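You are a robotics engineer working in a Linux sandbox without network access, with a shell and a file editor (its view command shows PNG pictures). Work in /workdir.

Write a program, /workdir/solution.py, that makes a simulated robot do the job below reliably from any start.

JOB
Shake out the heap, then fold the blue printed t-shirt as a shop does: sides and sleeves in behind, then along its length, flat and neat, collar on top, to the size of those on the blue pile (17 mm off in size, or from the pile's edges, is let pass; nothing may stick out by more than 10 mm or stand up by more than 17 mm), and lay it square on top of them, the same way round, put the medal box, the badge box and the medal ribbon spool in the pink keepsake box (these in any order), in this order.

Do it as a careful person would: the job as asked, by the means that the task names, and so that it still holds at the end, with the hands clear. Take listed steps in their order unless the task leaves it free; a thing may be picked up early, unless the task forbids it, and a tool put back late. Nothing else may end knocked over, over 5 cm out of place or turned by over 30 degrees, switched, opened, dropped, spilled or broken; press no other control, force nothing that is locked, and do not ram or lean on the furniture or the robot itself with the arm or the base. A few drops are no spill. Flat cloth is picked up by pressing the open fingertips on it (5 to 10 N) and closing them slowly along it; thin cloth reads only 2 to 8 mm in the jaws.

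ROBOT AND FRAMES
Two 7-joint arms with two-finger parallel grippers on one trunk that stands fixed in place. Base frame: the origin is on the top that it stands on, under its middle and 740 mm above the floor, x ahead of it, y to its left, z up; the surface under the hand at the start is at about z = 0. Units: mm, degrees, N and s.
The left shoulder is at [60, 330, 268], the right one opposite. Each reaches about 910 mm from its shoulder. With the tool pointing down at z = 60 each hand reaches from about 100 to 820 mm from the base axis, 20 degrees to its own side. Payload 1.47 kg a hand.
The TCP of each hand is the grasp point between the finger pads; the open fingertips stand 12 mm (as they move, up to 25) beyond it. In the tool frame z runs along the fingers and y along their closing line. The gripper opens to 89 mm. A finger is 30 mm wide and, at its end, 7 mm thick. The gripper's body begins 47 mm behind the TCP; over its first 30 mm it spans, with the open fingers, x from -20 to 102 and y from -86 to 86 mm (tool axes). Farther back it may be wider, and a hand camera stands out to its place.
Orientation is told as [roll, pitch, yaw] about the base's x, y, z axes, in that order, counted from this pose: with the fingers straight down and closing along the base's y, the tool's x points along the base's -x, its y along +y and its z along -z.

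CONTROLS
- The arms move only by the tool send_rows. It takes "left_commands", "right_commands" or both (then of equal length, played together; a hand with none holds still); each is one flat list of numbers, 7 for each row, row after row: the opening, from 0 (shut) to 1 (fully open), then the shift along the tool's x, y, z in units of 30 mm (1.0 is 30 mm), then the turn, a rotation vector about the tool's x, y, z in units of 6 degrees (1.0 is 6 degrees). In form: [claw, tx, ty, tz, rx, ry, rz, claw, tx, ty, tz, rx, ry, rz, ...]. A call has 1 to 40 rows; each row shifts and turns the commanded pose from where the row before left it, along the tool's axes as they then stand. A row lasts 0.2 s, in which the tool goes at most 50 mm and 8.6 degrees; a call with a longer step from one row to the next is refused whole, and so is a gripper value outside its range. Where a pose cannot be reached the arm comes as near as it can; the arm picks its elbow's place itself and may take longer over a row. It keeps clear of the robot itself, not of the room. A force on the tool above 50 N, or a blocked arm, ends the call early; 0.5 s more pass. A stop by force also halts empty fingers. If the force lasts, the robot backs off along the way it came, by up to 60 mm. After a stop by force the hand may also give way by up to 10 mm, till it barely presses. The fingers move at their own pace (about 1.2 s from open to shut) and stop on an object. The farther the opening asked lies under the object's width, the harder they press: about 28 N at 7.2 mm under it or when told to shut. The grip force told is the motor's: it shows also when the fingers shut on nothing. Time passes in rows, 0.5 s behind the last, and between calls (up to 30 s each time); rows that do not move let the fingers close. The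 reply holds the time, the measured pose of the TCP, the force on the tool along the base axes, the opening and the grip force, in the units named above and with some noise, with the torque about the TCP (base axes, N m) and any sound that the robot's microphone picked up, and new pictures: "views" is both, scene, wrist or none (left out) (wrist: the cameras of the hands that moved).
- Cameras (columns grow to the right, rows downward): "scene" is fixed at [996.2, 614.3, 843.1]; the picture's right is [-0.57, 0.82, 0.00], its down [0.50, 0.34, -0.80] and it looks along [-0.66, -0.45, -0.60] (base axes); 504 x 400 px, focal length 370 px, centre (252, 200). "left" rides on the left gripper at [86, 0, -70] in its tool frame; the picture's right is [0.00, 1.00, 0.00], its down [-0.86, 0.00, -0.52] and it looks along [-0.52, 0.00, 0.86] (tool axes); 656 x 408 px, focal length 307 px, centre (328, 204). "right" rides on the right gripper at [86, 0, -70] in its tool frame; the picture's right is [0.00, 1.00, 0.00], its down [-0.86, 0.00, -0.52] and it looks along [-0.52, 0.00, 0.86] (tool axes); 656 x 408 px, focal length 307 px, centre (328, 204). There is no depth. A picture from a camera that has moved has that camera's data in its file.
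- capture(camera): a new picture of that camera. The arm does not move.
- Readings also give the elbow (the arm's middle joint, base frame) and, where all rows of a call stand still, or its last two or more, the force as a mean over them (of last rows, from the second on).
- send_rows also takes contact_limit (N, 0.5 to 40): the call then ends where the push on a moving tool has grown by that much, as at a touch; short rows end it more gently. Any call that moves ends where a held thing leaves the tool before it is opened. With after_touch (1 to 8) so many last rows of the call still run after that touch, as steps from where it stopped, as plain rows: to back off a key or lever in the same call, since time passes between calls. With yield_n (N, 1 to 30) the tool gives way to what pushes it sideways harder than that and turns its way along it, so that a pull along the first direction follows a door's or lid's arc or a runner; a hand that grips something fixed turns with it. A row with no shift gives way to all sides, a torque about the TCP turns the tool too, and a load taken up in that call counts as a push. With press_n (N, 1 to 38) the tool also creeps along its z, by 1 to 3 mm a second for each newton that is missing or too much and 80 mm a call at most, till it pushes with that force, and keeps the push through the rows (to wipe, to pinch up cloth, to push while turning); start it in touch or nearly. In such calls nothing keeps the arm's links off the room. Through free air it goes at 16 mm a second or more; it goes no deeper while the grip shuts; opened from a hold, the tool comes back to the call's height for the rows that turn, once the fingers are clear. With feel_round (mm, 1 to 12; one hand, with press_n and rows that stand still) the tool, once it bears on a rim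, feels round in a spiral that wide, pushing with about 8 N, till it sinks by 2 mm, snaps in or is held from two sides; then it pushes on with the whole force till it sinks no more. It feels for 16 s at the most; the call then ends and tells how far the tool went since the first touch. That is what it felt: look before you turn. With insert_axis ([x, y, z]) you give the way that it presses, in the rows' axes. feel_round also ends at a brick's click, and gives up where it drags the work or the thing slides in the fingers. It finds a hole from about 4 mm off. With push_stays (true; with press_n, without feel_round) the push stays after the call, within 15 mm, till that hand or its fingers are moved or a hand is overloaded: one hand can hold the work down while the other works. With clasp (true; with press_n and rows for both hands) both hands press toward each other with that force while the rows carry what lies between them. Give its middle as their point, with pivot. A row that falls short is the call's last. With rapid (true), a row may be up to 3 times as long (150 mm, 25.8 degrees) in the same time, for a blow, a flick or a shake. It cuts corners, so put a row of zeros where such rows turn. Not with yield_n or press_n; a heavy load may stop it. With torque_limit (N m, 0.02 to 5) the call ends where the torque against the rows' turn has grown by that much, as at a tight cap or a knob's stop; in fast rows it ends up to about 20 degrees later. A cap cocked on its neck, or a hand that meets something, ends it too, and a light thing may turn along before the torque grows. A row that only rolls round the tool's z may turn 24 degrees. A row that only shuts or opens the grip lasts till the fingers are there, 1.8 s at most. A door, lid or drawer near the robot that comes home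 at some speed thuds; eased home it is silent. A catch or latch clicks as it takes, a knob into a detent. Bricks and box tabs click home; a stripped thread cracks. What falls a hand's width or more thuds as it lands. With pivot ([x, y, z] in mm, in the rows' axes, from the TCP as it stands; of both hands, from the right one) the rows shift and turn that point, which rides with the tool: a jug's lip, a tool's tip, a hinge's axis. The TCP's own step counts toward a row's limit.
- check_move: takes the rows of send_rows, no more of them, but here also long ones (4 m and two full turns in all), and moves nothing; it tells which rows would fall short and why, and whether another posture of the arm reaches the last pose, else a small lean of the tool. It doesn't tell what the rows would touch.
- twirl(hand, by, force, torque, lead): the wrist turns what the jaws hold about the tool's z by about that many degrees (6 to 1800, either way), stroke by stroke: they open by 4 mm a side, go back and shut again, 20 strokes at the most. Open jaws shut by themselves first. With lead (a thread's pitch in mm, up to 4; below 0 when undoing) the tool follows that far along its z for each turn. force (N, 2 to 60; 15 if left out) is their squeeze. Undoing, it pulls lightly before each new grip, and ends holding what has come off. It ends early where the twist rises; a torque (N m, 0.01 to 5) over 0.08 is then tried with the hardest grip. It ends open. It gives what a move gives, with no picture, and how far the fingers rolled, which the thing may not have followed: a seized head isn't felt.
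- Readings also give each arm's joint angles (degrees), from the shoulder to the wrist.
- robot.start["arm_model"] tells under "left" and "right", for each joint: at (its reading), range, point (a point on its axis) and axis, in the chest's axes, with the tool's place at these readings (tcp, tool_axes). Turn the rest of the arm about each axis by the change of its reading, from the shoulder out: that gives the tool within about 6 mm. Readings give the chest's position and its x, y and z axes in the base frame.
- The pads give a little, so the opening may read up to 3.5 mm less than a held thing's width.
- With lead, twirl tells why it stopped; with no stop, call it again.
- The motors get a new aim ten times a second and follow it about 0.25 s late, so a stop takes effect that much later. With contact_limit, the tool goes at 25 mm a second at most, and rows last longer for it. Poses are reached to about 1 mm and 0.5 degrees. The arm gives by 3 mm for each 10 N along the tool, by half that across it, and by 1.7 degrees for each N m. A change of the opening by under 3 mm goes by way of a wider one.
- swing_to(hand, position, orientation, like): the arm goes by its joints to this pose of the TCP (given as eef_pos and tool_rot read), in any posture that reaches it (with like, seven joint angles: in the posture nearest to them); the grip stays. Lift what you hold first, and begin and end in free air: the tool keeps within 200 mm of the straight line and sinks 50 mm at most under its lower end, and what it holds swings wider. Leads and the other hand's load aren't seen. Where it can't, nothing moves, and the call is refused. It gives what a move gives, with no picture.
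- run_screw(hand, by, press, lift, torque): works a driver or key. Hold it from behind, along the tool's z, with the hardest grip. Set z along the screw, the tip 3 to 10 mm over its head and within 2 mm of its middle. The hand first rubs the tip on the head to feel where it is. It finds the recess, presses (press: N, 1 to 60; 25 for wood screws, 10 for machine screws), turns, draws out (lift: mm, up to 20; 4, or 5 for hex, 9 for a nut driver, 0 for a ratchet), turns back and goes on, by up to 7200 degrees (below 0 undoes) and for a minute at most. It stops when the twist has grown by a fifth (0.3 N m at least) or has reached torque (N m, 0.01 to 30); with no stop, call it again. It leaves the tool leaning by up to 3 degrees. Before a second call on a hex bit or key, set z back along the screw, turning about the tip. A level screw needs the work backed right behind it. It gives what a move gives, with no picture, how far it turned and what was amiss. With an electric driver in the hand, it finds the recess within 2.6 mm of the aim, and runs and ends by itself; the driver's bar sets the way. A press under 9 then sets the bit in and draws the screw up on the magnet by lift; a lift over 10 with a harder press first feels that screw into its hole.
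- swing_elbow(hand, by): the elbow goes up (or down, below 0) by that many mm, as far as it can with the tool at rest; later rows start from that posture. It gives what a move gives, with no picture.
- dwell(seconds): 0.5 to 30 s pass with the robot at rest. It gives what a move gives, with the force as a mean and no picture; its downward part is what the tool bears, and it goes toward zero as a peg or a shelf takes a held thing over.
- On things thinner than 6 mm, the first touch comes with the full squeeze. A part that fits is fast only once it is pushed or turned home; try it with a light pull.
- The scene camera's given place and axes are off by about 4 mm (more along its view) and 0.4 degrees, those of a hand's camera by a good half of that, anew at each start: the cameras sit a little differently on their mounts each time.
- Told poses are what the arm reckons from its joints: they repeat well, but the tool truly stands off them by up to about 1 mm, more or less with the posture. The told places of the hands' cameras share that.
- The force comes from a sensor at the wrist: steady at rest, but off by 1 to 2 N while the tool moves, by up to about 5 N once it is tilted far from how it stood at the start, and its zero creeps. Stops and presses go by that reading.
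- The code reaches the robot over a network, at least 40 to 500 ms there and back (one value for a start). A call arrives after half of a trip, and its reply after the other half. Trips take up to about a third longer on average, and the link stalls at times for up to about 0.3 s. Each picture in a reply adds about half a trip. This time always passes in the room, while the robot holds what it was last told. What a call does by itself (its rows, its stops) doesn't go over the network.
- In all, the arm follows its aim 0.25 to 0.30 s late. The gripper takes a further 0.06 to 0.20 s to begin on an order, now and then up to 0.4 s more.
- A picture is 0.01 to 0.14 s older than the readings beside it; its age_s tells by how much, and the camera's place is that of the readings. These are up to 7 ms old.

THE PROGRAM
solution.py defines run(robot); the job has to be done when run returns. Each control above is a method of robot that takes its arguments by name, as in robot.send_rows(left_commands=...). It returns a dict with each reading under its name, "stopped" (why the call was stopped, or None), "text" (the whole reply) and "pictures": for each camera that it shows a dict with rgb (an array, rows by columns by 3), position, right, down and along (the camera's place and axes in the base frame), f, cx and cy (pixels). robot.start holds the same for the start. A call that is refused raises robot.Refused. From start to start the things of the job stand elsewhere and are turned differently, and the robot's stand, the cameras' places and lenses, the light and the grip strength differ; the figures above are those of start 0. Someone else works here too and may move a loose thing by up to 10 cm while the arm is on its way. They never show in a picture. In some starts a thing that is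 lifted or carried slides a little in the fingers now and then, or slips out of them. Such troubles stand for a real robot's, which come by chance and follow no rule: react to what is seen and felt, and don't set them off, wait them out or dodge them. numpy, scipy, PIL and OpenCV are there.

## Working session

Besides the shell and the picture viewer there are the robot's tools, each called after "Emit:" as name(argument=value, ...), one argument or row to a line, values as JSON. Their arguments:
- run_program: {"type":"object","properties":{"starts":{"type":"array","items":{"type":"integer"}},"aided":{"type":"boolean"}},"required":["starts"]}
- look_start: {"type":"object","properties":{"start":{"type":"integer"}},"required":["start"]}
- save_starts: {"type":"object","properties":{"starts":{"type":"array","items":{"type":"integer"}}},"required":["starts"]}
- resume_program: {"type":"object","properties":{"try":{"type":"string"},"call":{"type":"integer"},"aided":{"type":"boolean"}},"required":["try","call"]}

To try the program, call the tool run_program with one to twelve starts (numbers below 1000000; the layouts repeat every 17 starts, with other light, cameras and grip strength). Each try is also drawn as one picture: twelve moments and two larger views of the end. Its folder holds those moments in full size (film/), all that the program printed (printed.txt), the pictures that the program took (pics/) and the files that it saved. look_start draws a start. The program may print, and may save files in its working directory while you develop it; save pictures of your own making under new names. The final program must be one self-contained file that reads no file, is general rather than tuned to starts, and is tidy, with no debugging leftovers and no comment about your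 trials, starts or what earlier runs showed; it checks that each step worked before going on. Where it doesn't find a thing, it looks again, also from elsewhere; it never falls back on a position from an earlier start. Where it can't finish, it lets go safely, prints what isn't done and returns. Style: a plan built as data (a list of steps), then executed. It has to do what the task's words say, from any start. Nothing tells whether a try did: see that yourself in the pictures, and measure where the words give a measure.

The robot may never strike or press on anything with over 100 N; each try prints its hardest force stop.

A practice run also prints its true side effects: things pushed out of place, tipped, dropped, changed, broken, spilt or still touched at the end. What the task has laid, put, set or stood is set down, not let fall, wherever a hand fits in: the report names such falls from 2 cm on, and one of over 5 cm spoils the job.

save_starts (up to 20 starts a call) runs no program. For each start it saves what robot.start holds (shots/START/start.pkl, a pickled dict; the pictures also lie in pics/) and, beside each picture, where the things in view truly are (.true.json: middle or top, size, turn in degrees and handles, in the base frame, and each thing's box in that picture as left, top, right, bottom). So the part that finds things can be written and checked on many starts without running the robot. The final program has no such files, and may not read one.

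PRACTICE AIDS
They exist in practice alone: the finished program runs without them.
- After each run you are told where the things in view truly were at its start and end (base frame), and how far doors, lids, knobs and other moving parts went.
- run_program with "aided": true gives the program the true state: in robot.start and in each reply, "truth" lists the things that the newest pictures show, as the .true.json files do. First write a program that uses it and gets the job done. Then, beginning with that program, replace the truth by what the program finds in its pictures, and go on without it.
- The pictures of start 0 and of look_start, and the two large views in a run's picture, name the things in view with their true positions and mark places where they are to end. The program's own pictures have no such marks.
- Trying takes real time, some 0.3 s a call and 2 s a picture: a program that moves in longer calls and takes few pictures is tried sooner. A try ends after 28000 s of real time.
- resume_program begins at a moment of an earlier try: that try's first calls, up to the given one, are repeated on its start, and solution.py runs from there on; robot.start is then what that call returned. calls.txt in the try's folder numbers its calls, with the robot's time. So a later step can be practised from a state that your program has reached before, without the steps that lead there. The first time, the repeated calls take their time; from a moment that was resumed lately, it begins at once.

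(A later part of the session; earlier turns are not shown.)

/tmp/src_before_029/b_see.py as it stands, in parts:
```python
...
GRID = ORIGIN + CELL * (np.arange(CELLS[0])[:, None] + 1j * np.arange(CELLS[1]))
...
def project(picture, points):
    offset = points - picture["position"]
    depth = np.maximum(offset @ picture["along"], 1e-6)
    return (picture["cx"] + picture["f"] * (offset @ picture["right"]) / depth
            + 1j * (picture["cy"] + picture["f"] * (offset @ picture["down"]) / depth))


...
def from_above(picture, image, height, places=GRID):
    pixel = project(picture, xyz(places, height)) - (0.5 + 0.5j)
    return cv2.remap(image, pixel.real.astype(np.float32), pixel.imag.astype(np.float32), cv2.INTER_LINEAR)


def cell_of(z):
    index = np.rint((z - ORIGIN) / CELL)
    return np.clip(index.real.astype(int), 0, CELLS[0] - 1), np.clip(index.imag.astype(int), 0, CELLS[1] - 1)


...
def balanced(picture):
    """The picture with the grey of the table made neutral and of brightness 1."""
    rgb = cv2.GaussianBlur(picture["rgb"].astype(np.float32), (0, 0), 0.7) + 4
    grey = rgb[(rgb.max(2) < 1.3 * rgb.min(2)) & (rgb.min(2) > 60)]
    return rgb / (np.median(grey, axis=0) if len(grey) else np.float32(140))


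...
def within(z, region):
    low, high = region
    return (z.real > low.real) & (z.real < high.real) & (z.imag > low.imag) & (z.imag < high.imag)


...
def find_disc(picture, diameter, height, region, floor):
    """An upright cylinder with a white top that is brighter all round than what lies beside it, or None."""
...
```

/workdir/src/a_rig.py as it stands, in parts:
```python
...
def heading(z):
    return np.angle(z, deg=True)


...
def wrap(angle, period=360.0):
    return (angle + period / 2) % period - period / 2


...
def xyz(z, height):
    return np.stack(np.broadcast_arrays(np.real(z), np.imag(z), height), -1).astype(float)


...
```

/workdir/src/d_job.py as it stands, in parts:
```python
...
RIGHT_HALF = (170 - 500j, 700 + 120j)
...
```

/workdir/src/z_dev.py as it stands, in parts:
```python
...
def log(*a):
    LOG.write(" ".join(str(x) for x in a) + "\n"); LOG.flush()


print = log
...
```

View /workdir/dev/v.png

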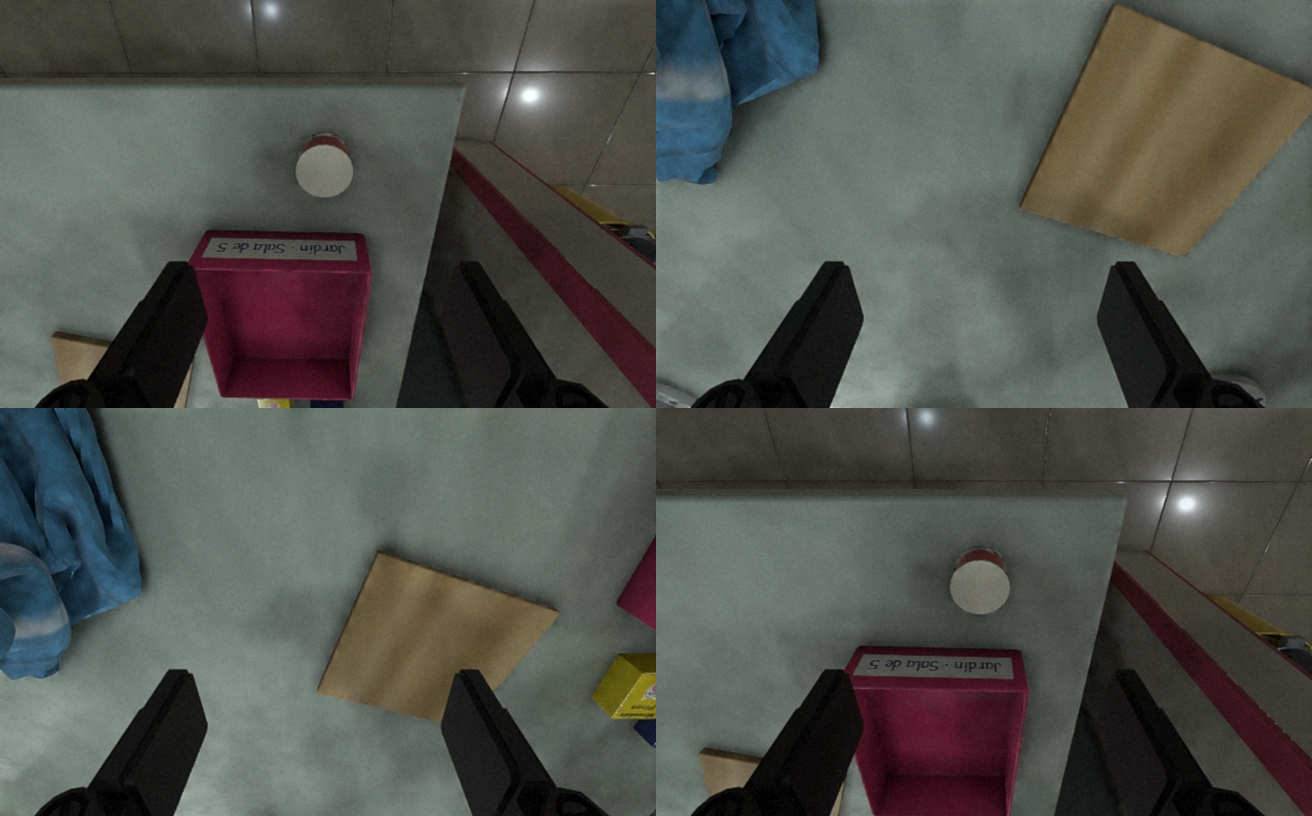

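```bash
cd /workdir && cat > dev/t20.py <<'E'
import sys,json,glob
import numpy as np
from PIL import Image
exec(open('/workdir/src/a_rig.py').read()+open('/workdir/src/b_see.py').read()+open('/workdir/src/c_shirt.py').read()+open('/workdir/src/d_job.py').read())
def pic(base):
    j=json.load(open(base+'.json')); p={k:np.asarray(v) for k,v in j.items()}
    p['rgb']=np.array(Image.open(base+'.png').convert('RGB'))
    return p
if __name__=='__main__':
  for f in sys.argv[1:]:
    p=pic(f)
    d=find_disc(p,36,26,RIGHT_HALF,lambda at:0.0)
    b=balanced(p)
    print(f,d and np.round(d.at), d and np.round(project(p,xyz(d.at,26.))), 'grey',np.round(np.median((p['rgb']+4)/b,axis=(0,1))))
    rgb=from_above(p,b,30.)
    for at in ([d.at] if d else [])+[650-410j]:
        i,j=cell_of(np.array(at)); print('  ',np.round(at),rgb[i-3:i+4,j-3:j+4].mean((0,1)).round(2), rgb[i+12,j].round(2), rgb[i,j+12].round(2),rgb[i,j-12].round(2),rgb[i-12,j].round(2))
E
cat runs/030_start317/pics/030_right.json | head -c 600; echo; python3 dev/t20.py runs/030_start317/pics/0{30,32,33,34,37}_right runs/030_start315/pics/2{07,08,10,11,12,13}_right
```

```text
{"position": [734.3, -411.0, 205.5], "right": [-0.004, -1.0, 0.0017], "down": [-0.8558, 0.0043, 0.5173], "along": [-0.5173, 0.0006, -0.8559], "f": 306.8, "cx": 328.0, "cy": 204.0, "age_s": 0.034}
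runs/030_start317/pics/030_right (373-66j) (18+400j) grey [91. 94. 88.]
   (373-66j) [1.36 1.42 1.44] [1.34 1.41 1.42] [0. 0. 0.] [1.33 1.37 1.42] [0. 0. 0.]
   (650-410j) [1.37 1.32 1.3 ] [0.66 0.39 0.39] [0.75 0.75 0.74] [0.94 0.96 0.95] [0.8  0.8  0.81]
runs/030_start317/pics/032_right (448-100j) (397+38j) grey [107. 118. 111.]
   (448-100j) [1.05 1.05 1.04] [0. 0. 0.] [1.04 1.05 1.05] [1.07 0.84 0.62] [0.87 0.87 0.86]
   (650-410j) [0. 0. 0.] [0. 0. 0.] [0. 0. 0.] [0. 0. 0.] [0. 0. 0.]
runs/030_start317/pics/033_right (283-4j) (219+344j) grey [110. 121. 113.]
   (283-4j) [1.23 1.22 1.23] [1.25 1.23 1.25] [0.26 0.23 0.22] [1.15 1.15 1.17] [1.22 1.19 1.21]
   (650-410j) [0. 0. 0.] [0. 0. 0.] [0. 0. 0.] [0. 0. 0.] [0. 0. 0.]
runs/030_start317/pics/034_right None None grey [100. 110. 103.]
   (650-410j) [0. 0. 0.] [0. 0. 0.] [0. 0. 0.] [0. 0. 0.] [0. 0. 0.]
runs/030_start317/pics/037_right (649-409j) (324+181j) grey [88. 92. 86.]
   (649-409j) [1.33 1.27 1.26] [0.63 0.33 0.31] [0.77 0.77 0.77] [0.89 0.9  0.88] [0.77 0.78 0.78]
   (650-410j) [1.34 1.28 1.26] [0.67 0.34 0.33] [0.72 0.73 0.72] [0.88 0.88 0.87] [0.77 0.79 0.79]
runs/030_start315/pics/207_right None None grey [121. 126. 116.]
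   (650-410j) [0. 0. 0.] [0. 0. 0.] [0. 0. 0.] [0. 0. 0.] [0. 0. 0.]
runs/030_start315/pics/208_right (643-409j) (450+55j) grey [118. 123. 113.]
   (643-409j) [1.37 1.28 1.29] [0.99 0.98 0.98] [0.87 0.8  0.8 ] [1. 1. 1.] [0.67 0.63 0.63]
   (650-410j) [1.39 1.29 1.3 ] [1.05 1.05 1.05] [0.83 0.81 0.81] [1.03 1.03 1.03] [1.37 1.28 1.3 ]
runs/030_start315/pics/210_right (466-184j) (84+352j) grey [118. 116. 106.]
   (466-184j) [1.22 1.31 1.33] [1.23 1.13 0.96] [1.13 1.21 1.22] [0.14 0.14 0.12] [0.1  0.11 0.11]
   (650-410j) [1.32 1.3  1.3 ] [1.02 1.07 1.08] [0.87 0.92 0.92] [0.76 0.78 0.77] [1.04 1.04 1.03]
runs/030_start315/pics/211_right (208-169j) (313+400j) grey [118. 125. 114.]
   (208-169j) [1.06 1.05 1.06] [1.01 1.   1.  ] [1.01 1.   1.01] [1.02 1.02 1.02] [0. 0. 0.]
   (650-410j) [0. 0. 0.] [0. 0. 0.] [0. 0. 0.] [0. 0. 0.] [0. 0. 0.]
runs/030_start315/pics/212_right (323-262j) (612+71j) grey [121. 127. 117.]
   (323-262j) [1.18 1.18 1.18] [0. 0. 0.] [1.13 1.13 1.13] [1.08 1.08 1.08] [1.04 1.05 1.04]
   (650-410j) [0. 0. 0.] [0. 0. 0.] [0. 0. 0.] [0. 0. 0.] [0. 0. 0.]
runs/030_start315/pics/213_right (201-82j) (111+313j) grey [120. 125. 116.]
   (201-82j) [1.16 1.16 1.17] [1.13 1.12 1.14] [1.12 1.11 1.13] [0.23 0.2  0.2 ] [0.95 0.95 0.95]
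   (650-410j) [0. 0. 0.] [0. 0. 0.] [0. 0. 0.] [0. 0. 0.] [0. 0. 0.]
```

```bash
cd /workdir && cat > dev/t21.py <<'E'
import sys,glob
sys.argv=sys.argv[:1]
exec(open('/workdir/dev/t20.py').read())
from multiprocessing import Pool
def sc(picture):
    rgb = from_above(picture, balanced(picture), 30.0)
    white = np.minimum(rgb[..., 0], 1.15 * rgb.min(2))
    radius = 9
    offsets = np.arange(-16, 17)[:, None] + 1j * np.arange(-16, 17)
    def sector(k, inner, outer):
        part = (np.abs(offsets) >= inner) & (np.abs(offsets) <= outer) & (np.abs(wrap(heading(offsets) - 45 * k)) <= 30)
        return cv2.filter2D(white, -1, np.float32(part / part.sum()))
    inside = np.array([sector(k, 0, radius - 1) for k in range(8)])
    steps = np.array([sector(k, radius - 2.5, radius - 0.5) - sector(k, radius + 0.5, radius + 2.5) for k in range(8)])
    ok=(inside.min(0) > 0.9) * (steps.min(0) > 0.02) * within(GRID, RIGHT_HALF)
    old=(steps.mean(0) - 2 * inside.std(0))*ok
    new=(np.sort(steps,0)[:5].mean(0) - 2 * inside.std(0))*ok
    return old,new
def one(f):
    p=pic(f[:-4]); o,n=sc(p)
    return f,GRID.flat[o.argmax()],o.max(),GRID.flat[n.argmax()],n.max(), n.flat[o.argmax()]
fs=sorted(glob.glob('runs/030_*/pics/*_right.png')+glob.glob('runs/027_*/pics/*_right.png'))
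with Pool(4) as P: R=P.map(one,fs)
import pickle; pickle.dump(R,open('/tmp/disc.pkl','wb'))
print(len(R))
print(np.histogram([r[4] for r in R],[-1,0.001,.02,.04,.06,.08,.1,.12,.15,.2,.3,1]))
for r in R:
    if (r[2]>0.1 and (r[4]<0.12 or abs(r[1]-r[3])>4)) or (r[2]<=0.1 and r[4]>0.05): print(r[0][5:],np.round(r[1]),round(r[2],2),np.round(r[3]),round(r[4],2),round(r[5],2))
E
nproc; time python3 dev/t21.py
```

```text
2
817
(array([ 25,  34,  23,  14,  16,   4,   5,   7,  12,  19, 653]), array([-1.   ,  0.001,  0.02 ,  0.04 ,  0.06 ,  0.08 ,  0.1  ,  0.12 ,
        0.15 ,  0.2  ,  0.3  ,  1.   ]))
027_start204/pics/012_right.png (384-470j) 0.27 (384-470j) 0.08 0.08
027_start204/pics/022_right.png (468-466j) 0.26 (468-466j) 0.06 0.06
027_start204/pics/234_right.png (388-286j) 0.37 (388-286j) 0.09 0.09
027_start204/pics/240_right.png (428-262j) 0.27 (668-444j) 0.08 0.02
027_start204/pics/250_right.png (506-112j) 0.53 (472-404j) 0.25 0.21
027_start206/pics/012_right.png (326-470j) 0.12 (240-390j) 0.02 -0.01
027_start206/pics/021_right.png (244-144j) 0.18 (188-304j) 0.06 0.0
027_start206/pics/042_right.png (184+60j) 0.15 (182+60j) 0.02 0.02
027_start211/pics/011_right.png (282-204j) 0.27 (282-204j) 0.03 0.03
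027_start211/pics/248_right.png (308-436j) 0.25 (308-436j) 0.04 0.04
027_start212/pics/010_right.png (220-328j) 0.17 (282-208j) 0.0 -0.01
027_start212/pics/040_right.png (234-60j) 0.26 (234-60j) 0.02 0.02
027_start213/pics/010_right.png (278-200j) 0.21 -520j 0.0 -0.0
027_start213/pics/020_right.png (434-212j) 0.18 (434-212j) 0.01 0.01
027_start213/pics/030_right.png (418-94j) 0.37 (368-244j) 0.17 0.1
027_start213/pics/032_right.png (314-2j) 0.18 (314-4j) 0.0 0.0
027_start214/pics/010_right.png (366-250j) 0.26 (384-466j) 0.04 0.02
027_start214/pics/031_right.png (498-468j) 0.12 (416-252j) 0.0 -0.01
027_start214/pics/144_right.png (176-12j) 0.34 (320+108j) 0.21 0.08
027_start214/pics/145_right.png (320+108j) 0.32 (322+112j) 0.21 0.2
027_start214/pics/153_right.png (210-114j) 0.31 (286-118j) 0.11 0.03
027_start215/pics/011_right.png (388-450j) 0.22 (318-470j) 0.04 0.0
027_start215/pics/030_right.png (380-70j) 0.46 (652-414j) 0.3 0.2
027_start215/pics/032_right.png (452-100j) 0.24 (452-100j) 0.06 0.06
027_start215/pics/033_right.png (284-376j) 0.23 (404-254j) 0.04 0.01
027_start215/pics/035_right.png (302-474j) 0.27 (302-474j) 0.06 0.06
027_start215/pics/036_right.png (452-172j) 0.32 (452-172j) 0.08 0.08
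027_start215/pics/037_right.png (196-144j) 0.17 (404-102j) 0.02 -0.05
027_start215/pics/041_right.png (512-498j) 0.15 (512-498j) 0.12 0.12
027_start216/pics/011_right.png (362-250j) 0.25 (364-256j) 0.02 -0.0
027_start216/pics/042_right.png (536-460j) 0.13 (536-460j) 0.03 0.03
027_start219/pics/012_right.png (376-258j) 0.23 (446-226j) 0.06 0.03
027_start219/pics/020_right.png (388-464j) 0.14 (378-286j) 0.01 -0.02
027_start219/pics/073_right.png (304-24j) 0.35 (304-24j) 0.06 0.06
027_start220/pics/040_right.png (490-474j) 0.17 (492-474j) 0.04 0.04
027_start221/pics/011_right.png (250-186j) 0.22 -520j 0.0 -0.01
027_start221/pics/021_right.png (188-108j) 0.32 (466-470j) 0.12 0.04
027_start221/pics/188_right.png (350-270j) 0.12 (180-326j) 0.03 0.01
027_start221/pics/195_right.png (422-266j) 0.32 (506-208j) 0.05 0.02
027_start221/pics/205_right.png (502-114j) 0.37 (468-404j) 0.22 0.13
027_start221/pics/206_right.png (294-74j) 0.46 (470-410j) 0.26 0.21
027_start221/pics/208_right.png (216-90j) 0.6 (472-410j) 0.45 0.31
027_start221/pics/211_right.png (218-94j) 0.6 (472-410j) 0.42 0.33
027_start221/pics/214_right.png (216-90j) 0.58 (472-410j) 0.42 0.31
027_start221/pics/218_right.png (216-90j) 0.58 (472-410j) 0.43 0.34
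027_start225/pics/011_right.png (310-466j) 0.12 (278-206j) 0.0 -0.01
030_start307/pics/010_right.png (340-236j) 0.31 (338-234j) 0.02 0.02
030_start307/pics/020_right.png (342-154j) 0.25 (190-102j) 0.04 0.01
030_start307/pics/038_right.png (346-294j) 0.23 (624-408j) 0.08 -0.01
030_start309/pics/010_right.png (284-206j) 0.21 (284-206j) 0.02 0.02
030_start309/pics/020_right.png (468-464j) 0.25 (468-464j) 0.07 0.07
030_start310/pics/011_right.png (308-468j) 0.13 (250-314j) 0.01 0.01
030_start310/pics/020_right.png (194-116j) 0.24 (420-242j) 0.03 0.01
030_start310/pics/051_right.png (242-288j) 0.13 (238-290j) 0.01 0.01
030_start311/pics/011_right.png (286-208j) 0.25 (284-206j) 0.02 0.01
030_start311/pics/021_right.png (458-472j) 0.3 (458-472j) 0.08 0.08
030_start312/pics/011_right.png (362-250j) 0.24 (358-252j) 0.01 -0.01
030_start312/pics/021_right.png (334-158j) 0.22 (364-248j) 0.02 -0.02
030_start312/pics/022_right.png (214+8j) 0.46 (464-126j) 0.31 0.24
030_start313/pics/010_right.png (284-208j) 0.25 (284-208j) 0.02 0.02
030_start313/pics/197_right.png (456-466j) 0.33 (328-370j) 0.19 0.18
030_start314/pics/020_right.png (200-122j) 0.27 (200-122j) 0.04 0.04
030_start314/pics/103_right.png (240+32j) 0.11 (240+32j) 0.02 0.02
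030_start314/pics/234_right.png (260-72j) 0.53 (348-350j) 0.3 0.26
030_start315/pics/001_right.png (306-470j) 0.1 (500-464j) 0.01 -0.03
030_start315/pics/015_right.png (254-190j) 0.2 (320-468j) 0.04 0.0
030_start315/pics/025_right.png (410-412j) 0.24 (410-412j) 0.02 0.02
030_start315/pics/189_right.png (390-398j) 0.26 (320-464j) 0.04 0.03
030_start315/pics/196_right.png (176-228j) 0.26 (484-166j) 0.08 0.07
030_start315/pics/198_right.png (414-410j) 0.3 (416-410j) 0.07 0.05
030_start315/pics/204_right.png (574-156j) 0.15 (560-456j) 0.02 -0.01
030_start315/pics/210_right.png (472-190j) 0.28 (644-410j) 0.06 0.02
030_start315/pics/211_right.png (216-170j) 0.22 (392-404j) 0.04 0.01
030_start315/pics/212_right.png (322-258j) 0.21 -520j 0.0 -0.01
030_start315/pics/213_right.png (206-86j) 0.11 (210-80j) 0.02 -0.05
030_start315/pics/216_right.png (472-188j) 0.27 (644-408j) 0.07 0.03
030_start315/pics/218_right.png (544-44j) 0.34 (546-44j) 0.08 0.06
030_start315/pics/219_right.png (622-98j) 0.29 (622-100j) 0.11 0.1
030_start315/pics/222_right.png (474-188j) 0.26 (644-408j) 0.06 0.02
030_start315/pics/226_right.png (472-188j) 0.29 (470-186j) 0.07 0.05
030_start315/pics/228_right.png (620-96j) 0.3 (620-98j) 0.11 0.11
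030_start315/pics/232_right.png (474-190j) 0.28 (644-408j) 0.07 0.02
030_start315/pics/235_right.png (574-188j) 0.23 (644-408j) 0.06 0.03
030_start315/pics/239_right.png (644-410j) 0.21 (690-450j) 0.05 0.05
030_start316/pics/001_right.png (450-340j) 0.28 (662-470j) 0.05 -0.0
030_start316/pics/016_right.png (274-202j) 0.22 -520j 0.0 -0.01
030_start316/pics/026_right.png (234-142j) 0.27 (182-298j) 0.06 0.04
030_start316/pics/048_right.png (192+38j) 0.11 -520j 0.0 -0.02
030_start316/pics/208_right.png (672-458j) 0.14 (174-66j) 0.02 0.0
030_start317/pics/010_right.png (248-188j) 0.24 (308-470j) 0.01 0.0
030_start317/pics/020_right.png (192-254j) 0.12 (188-280j) 0.01 -0.04
030_start317/pics/030_right.png (380-72j) 0.63 (652-408j) 0.46 0.37
030_start317/pics/032_right.png (448-98j) 0.26 (448-98j) 0.08 0.08
030_start317/pics/033_right.png (288-6j) 0.17 (492-160j) 0.02 -0.0
030_start317/pics/045_right.png (380-74j) 0.65 (654-410j) 0.48 0.38
030_start317/pics/047_right.png (448-92j) 0.23 (446-100j) 0.04 0.03
030_start317/pics/048_right.png (228+30j) 0.15 (402-252j) 0.0 -0.02
030_start317/pics/061_right.png (378-74j) 0.59 (652-408j) 0.49 0.3
030_start317/pics/062_right.png (444-96j) 0.24 (444-96j) 0.05 0.05
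030_start317/pics/075_right.png (378-74j) 0.62 (652-408j) 0.48 0.35
030_start317/pics/077_right.png (446-96j) 0.24 (448-98j) 0.04 0.04
030_start317/pics/078_right.png (196-208j) 0.24 (492-154j) 0.01 0.0
030_start317/pics/079_right.png (188-100j) 0.21 (202-464j) 0.01 -0.02
030_start317/pics/092_right.png (378-70j) 0.61 (654-408j) 0.48 0.36
030_start317/pics/096_right.png (446-98j) 0.22 (448-98j) 0.04 0.03
030_start317/pics/098_right.png (256+12j) 0.19 (400-252j) 0.01 0.01
030_start317/pics/099_right.png (208-188j) 0.2 (208-188j) 0.01 0.01
030_start317/pics/100_right.png (242-140j) 0.13 (206-470j) 0.01 -0.02
030_start317/pics/101_right.png (314-2j) 0.41 (316-2j) 0.1 0.09
030_start319/pics/010_right.png (178-214j) 0.18 (384-464j) 0.02 -0.01
030_start319/pics/020_right.png (446-226j) 0.33 (448-232j) 0.14 0.06
030_start320/pics/011_right.png (318-472j) 0.15 (318-472j) 0.01 0.01
030_start320/pics/021_right.png (470-466j) 0.26 (176-300j) 0.03 0.03
030_start320/pics/046_right.png (262+30j) 0.16 (262+30j) 0.02 0.02
030_start320/pics/218_right.png (352-356j) 0.37 (348-354j) 0.26 0.22
real	1m57.291s
user	3m43.923s
sys	0m7.445s
```

```bash
cd /workdir && python3 - <<'E'
from PIL import Image
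fs=['runs/030_start315/pics/210','runs/030_start315/pics/239','runs/030_start307/pics/038','runs/027_start213/pics/030','runs/027_start214/pics/144','runs/030_start313/pics/197']
ims=[Image.open(f+'_right.png').resize((492,306)) for f in fs]
W=Image.new('RGB',(1476,612))
for i,m in enumerate(ims): W.paste(m,((i%3)*492,(i//3)*306))
W.save('dev/v.png')
E
```

```text
(no output)
```

View /workdir/dev/v.png

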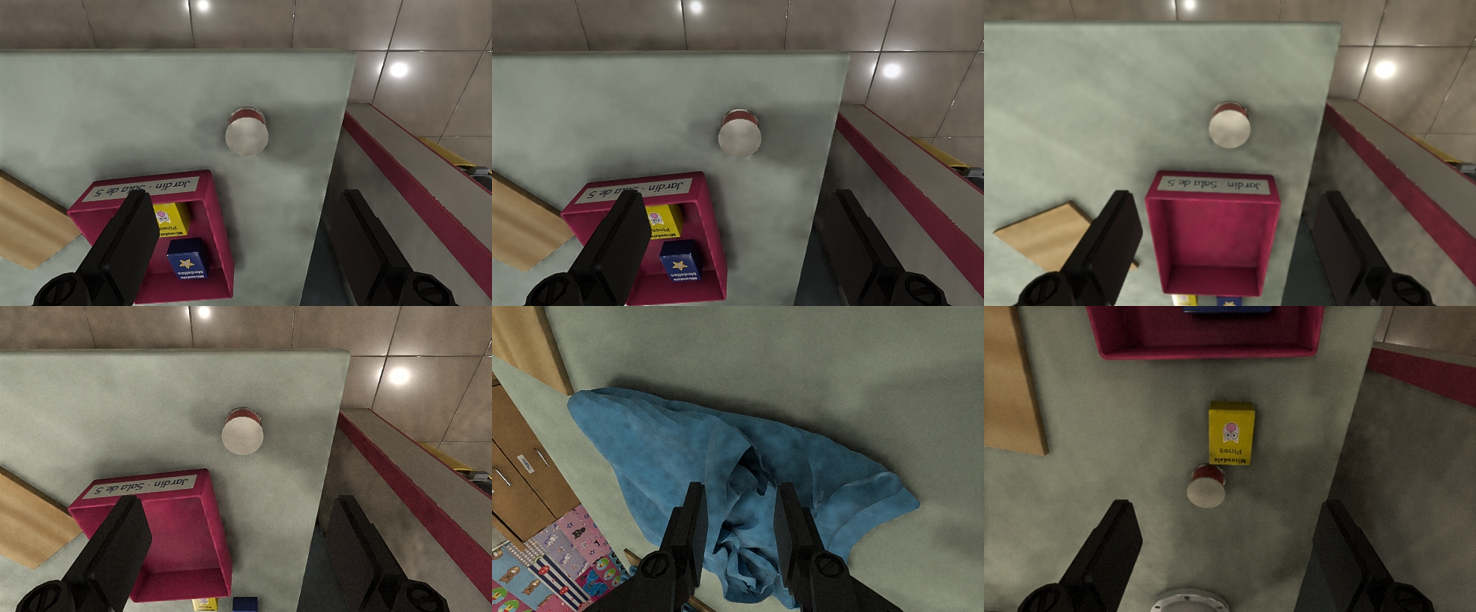

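```bash
cd /workdir && cat > dev/t21.py <<'E'
import sys,glob,pickle
sys.argv=sys.argv[:1]
exec(open('/workdir/dev/t20.py').read().split("if __name__")[0])
from multiprocessing import Pool
def sc(picture):
    places=GRID[80:355,5:325]
    rgb = from_above(picture, balanced(picture), 30.0, places)+0.02
    white, warmth = np.log(np.minimum(rgb[..., 0], 1.15 * rgb.min(2))), np.log(rgb[...,0]/rgb[...,1])
    radius = 9
    offsets = np.arange(-16, 17)[:, None] + 1j * np.arange(-16, 17)
    def sectors(image, inner, outer):
        parts = [(np.abs(offsets) >= inner) & (np.abs(offsets) <= outer) & (np.abs(wrap(heading(offsets) - 45 * k)) <= 30) for k in range(8)]
        return np.array([cv2.filter2D(image, -1, np.float32(part / part.sum())) for part in parts])
    look=np.dstack([white,warmth])
    inside=sectors(look,0,radius-1); st=sectors(look, radius - 2.5, radius - 0.5) - sectors(look, radius + 0.5, radius + 2.5)
    steps=st[...,0]+2*np.abs(st[...,1])
    ok=(inside[...,0].min(0)>-0.1)*within(places,RIGHT_HALF)*(inside[...,1].max(0)<0.2)*(inside[...,1].min(0)>-0.02)
    new=(np.sort(steps,0)[:5].mean(0)-3*inside[...,1].std(0))*ok
    k=new.argmax(); i,j=np.unravel_index(k,new.shape)
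    return places.flat[k],new.max(),inside[:,i,j,0].mean(),inside[:,i,j,1].mean(),steps[:,i,j].min(), inside[:,i,j,0].std()
def one(f):
    return sc(pic(f[:-4]))
O=pickle.load(open('/tmp/disc.pkl','rb'))
with Pool(2) as P: R=P.map(one,[o[0] for o in O])
pickle.dump(R,open('/tmp/disc2.pkl','wb'))
print(np.histogram([r[1] for r in R],[-1,0.001,.02,.04,.06,.08,.1,.12,.15,.2,.3,1]))
for o,r in zip(O,R):
    if 0.07<r[1]<0.2 or (r[1]>=0.2 and (abs(r[0]-o[3])>5 or o[4]<0.15)) or (r[1]<=0.07 and o[4]>0.1): print(o[0][5:-10],np.round(o[3]),round(o[4],2),'|',np.round(r[0]),*np.round(r[1:],2))
E
time python3 dev/t21.py
```

```text
(array([  0,   1,   1,   0,   4,   1,   1,   2,   6,  12, 706]), array([-1.   ,  0.001,  0.02 ,  0.04 ,  0.06 ,  0.08 ,  0.1  ,  0.12 ,
        0.15 ,  0.2  ,  0.3  ,  1.   ]))
027_start204/pics/012 (384-470j) 0.08 | (388-470j) 0.48 0.05 -0.0 0.01 0.05
027_start204/pics/022 (468-466j) 0.06 | (466-470j) 0.4 0.08 -0.0 0.0 0.01
027_start204/pics/032 (474-408j) 0.48 | (196-68j) 1.01 0.19 -0.01 -0.03 0.08
027_start204/pics/234 (388-286j) 0.09 | (388-468j) 0.44 0.07 -0.01 0.01 0.04
027_start204/pics/240 (668-444j) 0.08 | (454-234j) 0.27 0.07 0.13 0.07 0.08
027_start204/pics/244 (470-408j) 0.35 | (472-270j) 0.69 0.16 -0.01 0.01 0.06
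027_start204/pics/251 (470-410j) 0.34 | (634-212j) 1.09 0.2 0.08 0.22 0.07
027_start204/pics/253 (474-408j) 0.34 | (222-88j) 0.98 0.19 -0.01 0.0 0.07
027_start206/pics/012 (240-390j) 0.02 | (388-468j) 0.5 0.1 0.01 0.0 0.04
027_start206/pics/021 (188-304j) 0.06 | (456-468j) 0.39 0.11 0.01 -0.02 0.02
027_start206/pics/031 (330-342j) 0.47 | (406-458j) 0.58 0.11 0.01 -0.01 0.04
027_start206/pics/042 (182+60j) 0.02 | (184+58j) 0.07 -0.02 0.01 0.01 0.02
027_start206/pics/206 (336-340j) 0.41 | (278+84j) 0.63 -0.02 -0.01 -0.01 0.01
027_start206/pics/215 (340-342j) 0.34 | (358+66j) 0.83 0.03 -0.0 0.02 0.02
027_start211/pics/011 (282-204j) 0.03 | (386-468j) 0.46 0.04 -0.0 -0.01 0.05
027_start211/pics/021 (454-468j) 0.18 | (456-290j) 0.64 0.06 0.0 0.0 0.06
027_start211/pics/042 (390+64j) 0.13 | (390+62j) 0.41 0.12 0.02 0.16 0.05
027_start211/pics/062 -520j 0.0 | (306-22j) 0.42 0.03 0.0 -0.01 0.05
027_start211/pics/248 (308-436j) 0.04 | (310-236j) 0.41 0.12 -0.02 -0.01 0.03
027_start211/pics/255 (340-344j) 0.36 | (546-466j) 0.4 0.04 -0.01 0.04 0.05
027_start211/pics/258 (334-344j) 0.43 | (456-290j) 0.79 0.17 -0.01 0.01 0.05
027_start211/pics/265 (340-344j) 0.36 | (288-56j) 1.06 0.13 -0.01 -0.01 0.12
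027_start212/pics/002 (444-84j) 0.46 | (586+106j) 0.61 -0.03 -0.01 0.01 0.02
027_start212/pics/010 (282-208j) 0.0 | (388-468j) 0.42 0.1 -0.01 -0.0 0.05
027_start212/pics/020 (238-142j) 0.02 | (464-274j) 0.39 0.04 -0.01 -0.02 0.02
027_start212/pics/040 (234-60j) 0.02 | (304-22j) 0.47 0.16 0.0 0.01 0.05
027_start213/pics/010 -520j 0.0 | (390-264j) 0.44 0.22 0.0 0.02 0.05
027_start213/pics/020 (434-212j) 0.01 | (438-232j) 0.61 0.13 0.03 -0.0 0.07
027_start213/pics/030 (368-244j) 0.17 | (368-280j) 0.9 0.1 0.01 0.03 0.07
027_start213/pics/032 (314-4j) 0.0 | (264+14j) 0.07 0.1 0.01 0.01 0.09
027_start213/pics/033 -520j 0.0 | (386-136j) 0.39 0.02 0.0 0.0 0.04
027_start214/pics/010 (384-466j) 0.04 | (388-262j) 0.46 0.23 -0.01 0.01 0.04
027_start214/pics/031 (416-252j) 0.0 | (676-464j) 0.18 -0.01 0.0 0.01 0.01
027_start214/pics/040 -520j 0.0 | (304-22j) 0.34 -0.03 -0.01 0.01 0.02
027_start214/pics/144 (320+108j) 0.21 | (206-118j) 0.38 -0.01 0.0 0.04 0.06
027_start214/pics/145 (322+112j) 0.21 | (206-118j) 0.39 -0.01 0.0 0.04 0.06
027_start214/pics/153 (286-118j) 0.11 | (212-116j) 0.43 -0.01 0.0 0.02 0.05
027_start214/pics/154 (172-6j) 0.15 | (210-116j) 0.46 -0.01 0.0 0.02 0.05
027_start215/pics/011 (318-470j) 0.04 | (388-472j) 0.41 0.06 -0.01 -0.01 0.03
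027_start215/pics/020 (440-290j) 0.17 | (438-464j) 0.97 0.08 -0.01 0.01 0.06
027_start215/pics/030 (652-414j) 0.3 | (378-68j) 0.97 0.13 -0.01 0.02 0.05
027_start215/pics/032 (452-100j) 0.06 | (452-12j) 0.26 0.02 -0.0 0.01 0.06
027_start215/pics/033 (404-254j) 0.04 | (204-420j) 1.01 -0.05 0.01 0.02 0.03
027_start215/pics/035 (302-474j) 0.06 | (394-312j) 0.36 0.11 0.0 0.02 0.04
027_start215/pics/036 (452-172j) 0.08 | (456-274j) 0.71 0.19 -0.01 0.0 0.04
027_start215/pics/037 (404-102j) 0.02 | (198-54j) 0.42 -0.01 -0.0 -0.02 0.05
027_start215/pics/041 (512-498j) 0.12 | (612-452j) 0.56 -0.05 0.01 -0.0 0.02
027_start215/pics/181 (510-498j) 0.03 | (616-450j) 0.43 -0.07 -0.0 0.01 0.02
027_start216/pics/011 (364-256j) 0.02 | (388-470j) 0.46 0.08 0.0 0.0 0.04
027_start216/pics/021 (456-256j) 0.15 | (466-472j) 0.41 0.09 0.01 0.01 0.02
027_start216/pics/042 (536-460j) 0.03 | (270-458j) 0.19 0.03 -0.0 0.02 0.04
027_start216/pics/193 (356-350j) 0.37 | (602-272j) 0.65 0.06 0.01 -0.01 0.06
027_start216/pics/202 (358-350j) 0.31 | (306-70j) 0.52 0.19 -0.02 -0.0 0.09
027_start219/pics/012 (446-226j) 0.06 | (548-170j) 0.45 0.13 -0.0 0.02 0.04
027_start219/pics/020 (378-286j) 0.01 | (392-472j) 0.48 0.1 0.0 -0.01 0.03
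027_start219/pics/030 (468-474j) 0.14 | (468-474j) 0.81 0.07 0.01 0.05 0.05
027_start219/pics/042 (362-352j) 0.5 | (664-364j) 0.79 -0.02 0.01 -0.0 0.06
027_start219/pics/052 (416-96j) 0.01 | (446-466j) 0.36 -0.06 0.05 0.01 0.02
027_start219/pics/073 (304-24j) 0.06 | (306-24j) 0.44 0.01 -0.01 0.02 0.05
027_start219/pics/203 (272-40j) 0.28 | (364-352j) 0.36 0.31 0.03 0.2 0.02
027_start219/pics/206 (364-346j) 0.42 | (446-334j) 0.61 0.08 0.0 -0.02 0.1
027_start219/pics/213 (366-354j) 0.28 | (338-252j) 0.61 0.18 -0.01 0.02 0.08
027_start219/pics/214 (362-352j) 0.35 | (242-214j) 0.47 0.05 -0.01 -0.0 0.04
027_start220/pics/011 -520j 0.0 | (386-468j) 0.48 0.05 -0.0 0.01 0.05
027_start220/pics/040 (492-474j) 0.04 | (268-458j) 0.19 -0.06 0.0 0.0 0.01
027_start220/pics/199 (332-338j) 0.41 | (226+56j) 0.89 0.05 -0.01 0.01 0.05
027_start220/pics/208 (336-338j) 0.43 | (596-310j) 0.56 0.05 0.0 -0.05 0.06
027_start220/pics/209 (332-338j) 0.42 | (234+52j) 0.81 0.05 -0.02 0.0 0.04
027_start220/pics/211 (334-340j) 0.42 | (456-468j) 0.51 0.15 0.01 0.03 0.04
027_start220/pics/218 (332-338j) 0.44 | (236+56j) 0.73 0.07 -0.02 -0.0 0.01
027_start221/pics/011 -520j 0.0 | (386-470j) 0.48 0.11 0.0 0.01 0.04
027_start221/pics/021 (466-470j) 0.12 | (464-472j) 0.42 0.11 0.01 0.01 0.02
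027_start221/pics/188 (180-326j) 0.03 | (386-470j) 0.39 0.05 -0.0 -0.0 0.03
027_start221/pics/195 (506-208j) 0.05 | (452-234j) 0.28 0.11 0.16 0.12 0.08
027_start221/pics/206 (470-410j) 0.26 | (630-212j) 1.02 0.2 0.08 0.36 0.1
027_start221/pics/208 (472-410j) 0.45 | (214-86j) 1.09 0.29 -0.01 0.02 0.08
027_start221/pics/209 -520j 0.0 | (284+54j) 0.37 0.01 -0.01 -0.03 0.03
027_start221/pics/211 (472-410j) 0.42 | (216-90j) 1.12 0.23 -0.01 0.02 0.13
027_start221/pics/212 -520j 0.0 | (286+50j) 0.42 0.02 -0.01 -0.02 0.03
027_start221/pics/214 (472-410j) 0.42 | (214-86j) 1.09 0.24 -0.01 0.02 0.11
027_start221/pics/218 (472-410j) 0.43 | (216-88j) 0.97 0.3 -0.01 0.02 0.04
027_start221/pics/219 -520j 0.0 | (282-224j) 0.33 -0.02 0.0 -0.01 0.02
027_start221/pics/222 (472-410j) 0.47 | (210-84j) 1.09 0.23 -0.01 0.01 0.11
027_start225/pics/011 (278-206j) 0.0 | (388-466j) 0.49 0.11 -0.0 -0.01 0.05
027_start225/pics/021 (456-466j) 0.13 | (456-468j) 0.41 0.14 0.0 0.02 0.01
027_start225/pics/041 (390-156j) 0.02 | (462-452j) 0.19 0.04 0.01 -0.0 0.02
030_start307/pics/010 (338-234j) 0.02 | (388-468j) 0.72 0.08 0.01 -0.03 0.08
030_start307/pics/020 (190-102j) 0.04 | (406-302j) 0.63 0.01 0.01 0.02 0.03
030_start307/pics/038 (624-408j) 0.08 | (344-62j) 0.83 0.13 -0.01 -0.0 0.02
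030_start307/pics/052 -520j 0.0 | (304-20j) 0.27 0.0 -0.01 -0.02 0.02
030_start309/pics/010 (284-206j) 0.02 | (388-260j) 0.45 0.14 -0.01 0.0 0.07
030_start309/pics/020 (468-464j) 0.07 | (468-276j) 0.62 0.04 -0.01 -0.04 0.06
030_start309/pics/047 (224-72j) 0.01 | (462-456j) 0.37 -0.03 0.0 -0.0 0.01
030_start309/pics/181 (338-338j) 0.37 | (572-450j) 0.66 0.03 0.02 -0.03 0.08
030_start309/pics/185 (336-340j) 0.32 | (472-274j) 0.83 0.12 -0.01 -0.02 0.06
030_start310/pics/011 (250-314j) 0.01 | (386-468j) 0.4 0.05 0.0 0.01 0.02
030_start310/pics/020 (420-242j) 0.03 | (456-470j) 0.37 0.13 0.01 0.02 0.01
030_start310/pics/038 (330-338j) 0.42 | (404-458j) 0.56 0.03 0.0 -0.01 0.04
030_start310/pics/051 (238-290j) 0.01 | (464-456j) 0.18 0.0 0.02 -0.03 0.04
030_start311/pics/002 (438-132j) 0.35 | (616-292j) 0.95 0.02 -0.0 0.01 0.05
030_start311/pics/011 (284-206j) 0.02 | (388-470j) 0.46 0.07 0.0 0.01 0.05
030_start311/pics/021 (458-472j) 0.08 | (458-472j) 0.38 0.16 -0.01 0.03 0.03
030_start311/pics/054 (284+22j) 0.0 | (306-24j) 0.3 -0.03 -0.0 -0.01 0.02
030_start311/pics/127 (340-352j) 0.51 | (564-442j) 0.73 -0.02 0.01 -0.01 0.01
030_start311/pics/214 (342-354j) 0.35 | (210+84j) 0.74 0.16 -0.01 0.01 0.03
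030_start311/pics/222 (346-352j) 0.41 | (390-324j) 0.76 0.1 0.03 0.03 0.06
030_start311/pics/223 (342-354j) 0.34 | (204+82j) 0.84 0.16 -0.0 0.01 0.09
030_start312/pics/011 (358-252j) 0.01 | (388-472j) 0.38 0.05 -0.01 -0.0 0.02
030_start312/pics/021 (364-248j) 0.02 | (438-306j) 0.7 0.01 0.01 -0.05 0.05
030_start312/pics/024 -520j 0.0 | (284-128j) 0.29 -0.02 -0.01 0.0 0.02
030_start312/pics/035 (652-410j) 0.18 | (386-74j) 0.95 0.11 -0.01 -0.0 0.04
030_start313/pics/010 (284-208j) 0.02 | (388-266j) 0.48 0.12 -0.01 -0.01 0.08
030_start313/pics/046 -520j -0.0 | (430-456j) 0.18 0.03 0.02 0.01 0.02
030_start313/pics/185 (326-370j) 0.52 | (212+68j) 0.88 0.11 0.0 -0.01 0.07
030_start313/pics/194 (330-370j) 0.36 | (204-56j) 0.85 0.23 -0.0 0.02 0.02
030_start313/pics/195 (328-368j) 0.38 | (210+68j) 0.9 0.13 -0.0 0.0 0.06
030_start313/pics/197 (328-370j) 0.19 | (456-466j) 0.85 -0.01 0.01 0.04 0.03
030_start313/pics/203 (332-370j) 0.33 | (292-52j) 1.0 0.21 -0.01 0.01 0.05
030_start313/pics/204 (326-368j) 0.37 | (212+70j) 0.86 0.14 0.0 -0.0 0.05
030_start314/pics/002 (444-86j) 0.39 | (314+58j) 0.53 0.11 0.01 0.02 0.09
030_start314/pics/011 -520j 0.0 | (388-472j) 0.49 0.05 -0.0 0.01 0.05
030_start314/pics/020 (200-122j) 0.04 | (454-472j) 0.48 0.12 -0.0 0.0 0.01
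030_start314/pics/043 (422-284j) 0.01 | (466-460j) 0.08 0.05 0.02 -0.03 0.02
030_start314/pics/103 (240+32j) 0.02 | (302-24j) 0.32 0.03 -0.0 -0.0 0.02
030_start314/pics/215 (342-350j) 0.39 | (234+90j) 0.67 0.02 -0.01 0.01 0.03
030_start314/pics/224 (346-350j) 0.35 | (562-260j) 0.64 0.04 0.01 0.0 0.04
030_start314/pics/225 (344-348j) 0.4 | (236+86j) 0.72 -0.0 -0.01 0.01 0.03
030_start314/pics/227 (344-350j) 0.37 | (456-274j) 0.91 0.11 -0.01 -0.05 0.06
030_start314/pics/234 (348-350j) 0.3 | (258-70j) 1.03 0.25 0.02 0.05 0.11
030_start314/pics/235 (342-348j) 0.4 | (234+86j) 0.69 0.01 -0.01 0.01 0.03
030_start315/pics/000 (540-156j) 0.5 | (496-212j) 0.09 0.0 0.15 0.08 0.09
030_start315/pics/015 (320-468j) 0.04 | (390-468j) 0.47 0.07 -0.01 -0.0 0.04
030_start315/pics/025 (410-412j) 0.02 | (410-458j) 0.55 0.02 0.0 0.0 0.04
030_start315/pics/035 (370-314j) 0.21 | (644-410j) 0.4 0.23 0.02 0.3 0.09
030_start315/pics/189 (320-464j) 0.04 | (392-466j) 0.46 0.07 -0.02 0.01 0.03
030_start315/pics/196 (484-166j) 0.08 | (546-396j) 0.7 0.09 0.0 0.01 0.07
030_start315/pics/198 (416-410j) 0.07 | (416-456j) 0.54 0.04 -0.0 -0.0 0.04
030_start315/pics/204 (560-456j) 0.02 | (228-18j) 0.84 0.13 -0.01 0.01 0.01
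030_start315/pics/207 (376-334j) 0.02 | (438-412j) 0.63 -0.03 0.02 0.0 0.04
030_start315/pics/210 (644-410j) 0.06 | (644-410j) 0.35 0.21 0.02 0.18 0.06
030_start315/pics/211 (392-404j) 0.04 | (216-50j) 0.43 -0.03 0.0 -0.04 0.02
030_start315/pics/212 -520j 0.0 | (202-26j) 0.38 0.09 -0.0 -0.02 0.04
030_start315/pics/213 (210-80j) 0.02 | (402-124j) 0.41 0.09 -0.0 -0.0 0.03
030_start315/pics/216 (644-408j) 0.07 | (644-410j) 0.34 0.21 0.02 0.17 0.07
030_start315/pics/218 (546-44j) 0.08 | (546-46j) 0.58 0.06 -0.0 0.18 0.04
030_start315/pics/219 (622-100j) 0.11 | (296+94j) 0.48 0.02 0.01 0.01 0.03
030_start315/pics/220 -520j 0.0 | (370+36j) 0.5 0.05 0.01 0.0 0.03
030_start315/pics/222 (644-408j) 0.06 | (644-408j) 0.34 0.19 0.03 0.17 0.07
030_start315/pics/226 (470-186j) 0.07 | (644-410j) 0.34 0.2 0.02 0.15 0.07
030_start315/pics/227 (546-42j) 0.13 | (546-44j) 0.57 0.07 -0.0 0.01 0.04
030_start315/pics/228 (620-98j) 0.11 | (622-178j) 0.47 0.12 0.02 0.01 0.09
030_start315/pics/230 -520j 0.0 | (368+40j) 0.46 0.05 0.01 -0.01 0.02
030_start315/pics/232 (644-408j) 0.07 | (644-408j) 0.34 0.21 0.02 0.17 0.07
030_start315/pics/235 (644-408j) 0.06 | (644-410j) 0.34 0.2 0.02 0.16 0.07
030_start315/pics/236 -520j 0.0 | (648-320j) 0.47 0.07 0.01 0.01 0.04
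030_start315/pics/239 (690-450j) 0.05 | (644-410j) 0.35 0.2 0.02 0.17 0.07
030_start316/pics/016 -520j 0.0 | (388-470j) 0.46 0.1 0.0 0.0 0.04
030_start316/pics/026 (182-298j) 0.06 | (456-470j) 0.46 0.1 0.01 -0.01 0.02
030_start316/pics/036 (334-342j) 0.37 | (408-458j) 0.56 0.01 0.0 -0.01 0.05
030_start316/pics/040 (172-66j) 0.02 | (674-460j) 0.11 0.11 -0.01 0.02 0.02
030_start316/pics/048 -520j 0.0 | (304-6j) 0.56 0.07 -0.0 -0.0 0.01
030_start316/pics/208 (174-66j) 0.02 | (674-460j) 0.14 0.14 -0.01 0.04 0.02
030_start317/pics/010 (308-470j) 0.01 | (386-470j) 0.44 0.06 -0.01 0.01 0.04
030_start317/pics/020 (188-280j) 0.01 | (426-462j) 1.01 0.05 0.01 0.0 0.04
030_start317/pics/032 (448-98j) 0.08 | (448-100j) 0.26 0.02 -0.0 0.03 0.04
030_start317/pics/033 (492-160j) 0.02 | (196+38j) 0.49 0.3 0.02 -0.02 0.02
030_start317/pics/034 -520j 0.0 | (356-64j) 0.21 -0.01 -0.01 -0.01 0.04
030_start317/pics/047 (446-100j) 0.04 | (446-100j) 0.26 0.03 -0.0 0.02 0.04
030_start317/pics/048 (402-252j) 0.0 | (196+46j) 0.51 0.27 0.02 -0.0 0.07
030_start317/pics/050 -520j 0.0 | (294-104j) 0.28 -0.07 -0.0 0.0 0.01
030_start317/pics/062 (444-96j) 0.05 | (440-98j) 0.25 0.04 -0.0 0.03 0.06
030_start317/pics/064 (188+42j) 0.14 | (188+42j) 0.48 0.25 0.02 0.03 0.09
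030_start317/pics/065 -520j 0.0 | (254-94j) 0.31 -0.07 -0.0 0.0 0.02
030_start317/pics/077 (448-98j) 0.04 | (448-100j) 0.25 0.03 -0.0 0.03 0.05
030_start317/pics/078 (492-154j) 0.01 | (194+40j) 0.5 0.25 0.02 -0.01 0.08
030_start317/pics/079 (202-464j) 0.01 | (178-82j) 0.35 0.14 -0.01 0.01 0.04
030_start317/pics/081 (172-216j) 0.01 | (262-238j) 0.4 0.02 -0.0 0.01 0.03
030_start317/pics/096 (448-98j) 0.04 | (448-100j) 0.24 0.02 -0.0 0.04 0.06
030_start317/pics/098 (400-252j) 0.01 | (196+40j) 0.49 0.3 0.02 -0.01 0.01
030_start317/pics/099 (208-188j) 0.01 | (218-182j) 0.07 -0.0 0.01 0.02 0.03
030_start317/pics/100 (206-470j) 0.01 | (196-54j) 0.34 0.16 -0.0 -0.01 0.04
030_start317/pics/101 (316-2j) 0.1 | (316-2j) 0.45 0.09 -0.0 0.03 0.05
030_start317/pics/109 (502-494j) 0.19 | (606-442j) 0.57 -0.02 0.03 -0.01 0.04
030_start317/pics/251 (502-496j) 0.17 | (606-434j) 0.74 -0.04 0.03 -0.01 0.03
030_start319/pics/010 (384-464j) 0.02 | (390-470j) 0.49 0.07 0.0 0.01 0.06
030_start319/pics/020 (448-232j) 0.14 | (448-466j) 0.45 0.09 -0.0 0.02 0.04
030_start319/pics/050 -520j -0.0 | (470-460j) 0.14 -0.03 0.01 -0.02 0.01
030_start320/pics/011 (318-472j) 0.01 | (390-472j) 0.45 0.1 0.0 0.01 0.04
030_start320/pics/021 (176-300j) 0.03 | (468-472j) 0.36 0.15 0.0 -0.0 0.02
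030_start320/pics/046 (262+30j) 0.02 | (308-24j) 0.44 0.1 0.0 0.0 0.05
030_start320/pics/209 (350-354j) 0.31 | (624-306j) 0.51 0.05 0.0 -0.05 0.05
real	2m0.675s
user	3m53.630s
sys	0m3.169s
```

```bash
cd /workdir && cat > dev/t21.py <<'E'
import sys,glob,pickle,re
sys.argv=sys.argv[:1]
exec(open('/workdir/dev/t20.py').read().split("if __name__")[0])
from multiprocessing import Pool
def sc(picture,known):
    places=GRID[80:355,5:325]
    rgb = from_above(picture, balanced(picture), 30.0, places)+0.02
    look=np.dstack([np.log(np.minimum(rgb[..., 0], 1.15 * rgb.min(2))), np.log(rgb[...,0]/rgb[...,1])])
    radius = 9
    offsets = np.arange(-16, 17)[:, None] + 1j * np.arange(-16, 17)
    def sectors(inner, outer):
        parts = [(np.abs(offsets) >= inner) & (np.abs(offsets) <= outer) & (np.abs(wrap(heading(offsets) - 45 * k)) <= 30) for k in range(8)]
        return np.array([cv2.filter2D(look, -1, np.float32(part / part.sum())) for part in parts])
    inside=sectors(0,radius-1); st=sectors(radius - 2.5, radius - 0.5) - sectors(radius + 0.5, radius + 2.5)
    steps=np.minimum(st[...,0]+2*np.abs(st[...,1]),0.4)
    ok=(inside[...,0].min(0)>-0.1)*within(places,RIGHT_HALF)*(inside[...,1].max(0)<0.13)*(inside[...,1].min(0)>-0.01)
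    S=np.sort(steps,0)
    near=np.abs(places[...,None]-known).min(2)<9
    out=[]
    for new in (S[0],S[:2].mean(0),S[:3].mean(0),S[:2].mean(0)-inside[...,0].std(0),S[:3].mean(0)-inside[...,0].std(0), S[:2].mean(0)+.5*S.mean(0)-inside[...,0].std(0)):
        new=new*ok
        far=np.abs(places[...,None]-known).min(2)>22
        out.append((new[near].max(),new[far].max(),places[far][new[far].argmax()]))
    return out
def one(f):
    L=open(f.split('/pics')[0]+'/log.txt').read()
    known=[complex(int(a),int(b)) for a,b,z,g in re.findall(r'(?:take|set_down):\d+ .*?\|r \[(-?\d+),(-?\d+),(\d+)\].*? g([\d.]+)',L) if (34<float(g)<36.5 or float(g)==0) and int(z)<46]
    return sc(pic(f[:-4]),np.array(known))
O=pickle.load(open('/tmp/disc.pkl','rb'))
F=[o[0] for o in O if '030_' in o[0] or '027_start2' in o[0] and o[0][14:17] in ('213','221','204','215')]
with Pool(2) as P: R=P.map(one,F)
pickle.dump((F,R),open('/tmp/disc2.pkl','wb'))
bins=[-1,0.001,.03,.06,.09,.12,.15,.2,.25,.3,1]
for v in range(6):
    print(v,'true',np.histogram([r[v][0] for r in R],bins)[0],'false',np.histogram([r[v][1] for r in R],bins)[0])
E
time python3 dev/t21.py
```

```text
0 true [ 91  41   0   0   0   0   9   1   3 429] false [ 15 111 328  62  12   8   3   2   0  33]
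1 true [ 91  41   0   0   0   0   0   9   2 431] false [ 13  62 276 102  49  16  14   9   0  33]
2 true [ 89  42   1   0   0   0   0   0  10 432] false [ 12  22 176 150  51  53  58  11   8  33]
3 true [110  22   0   0   0   0   7   6   5 424] false [ 44 328 100  30  21  10   7   1   1  32]
4 true [102  30   0   0   0   0   0  10   6 426] false [ 33 185 167  58  33  27  30   8   0  33]
5 true [ 90  32   3   6   1   0   0   0   0 442] false [ 24   8   5  48 167 132  96  30  21  43]
real	1m37.232s
user	3m8.208s
sys	0m3.344s
```

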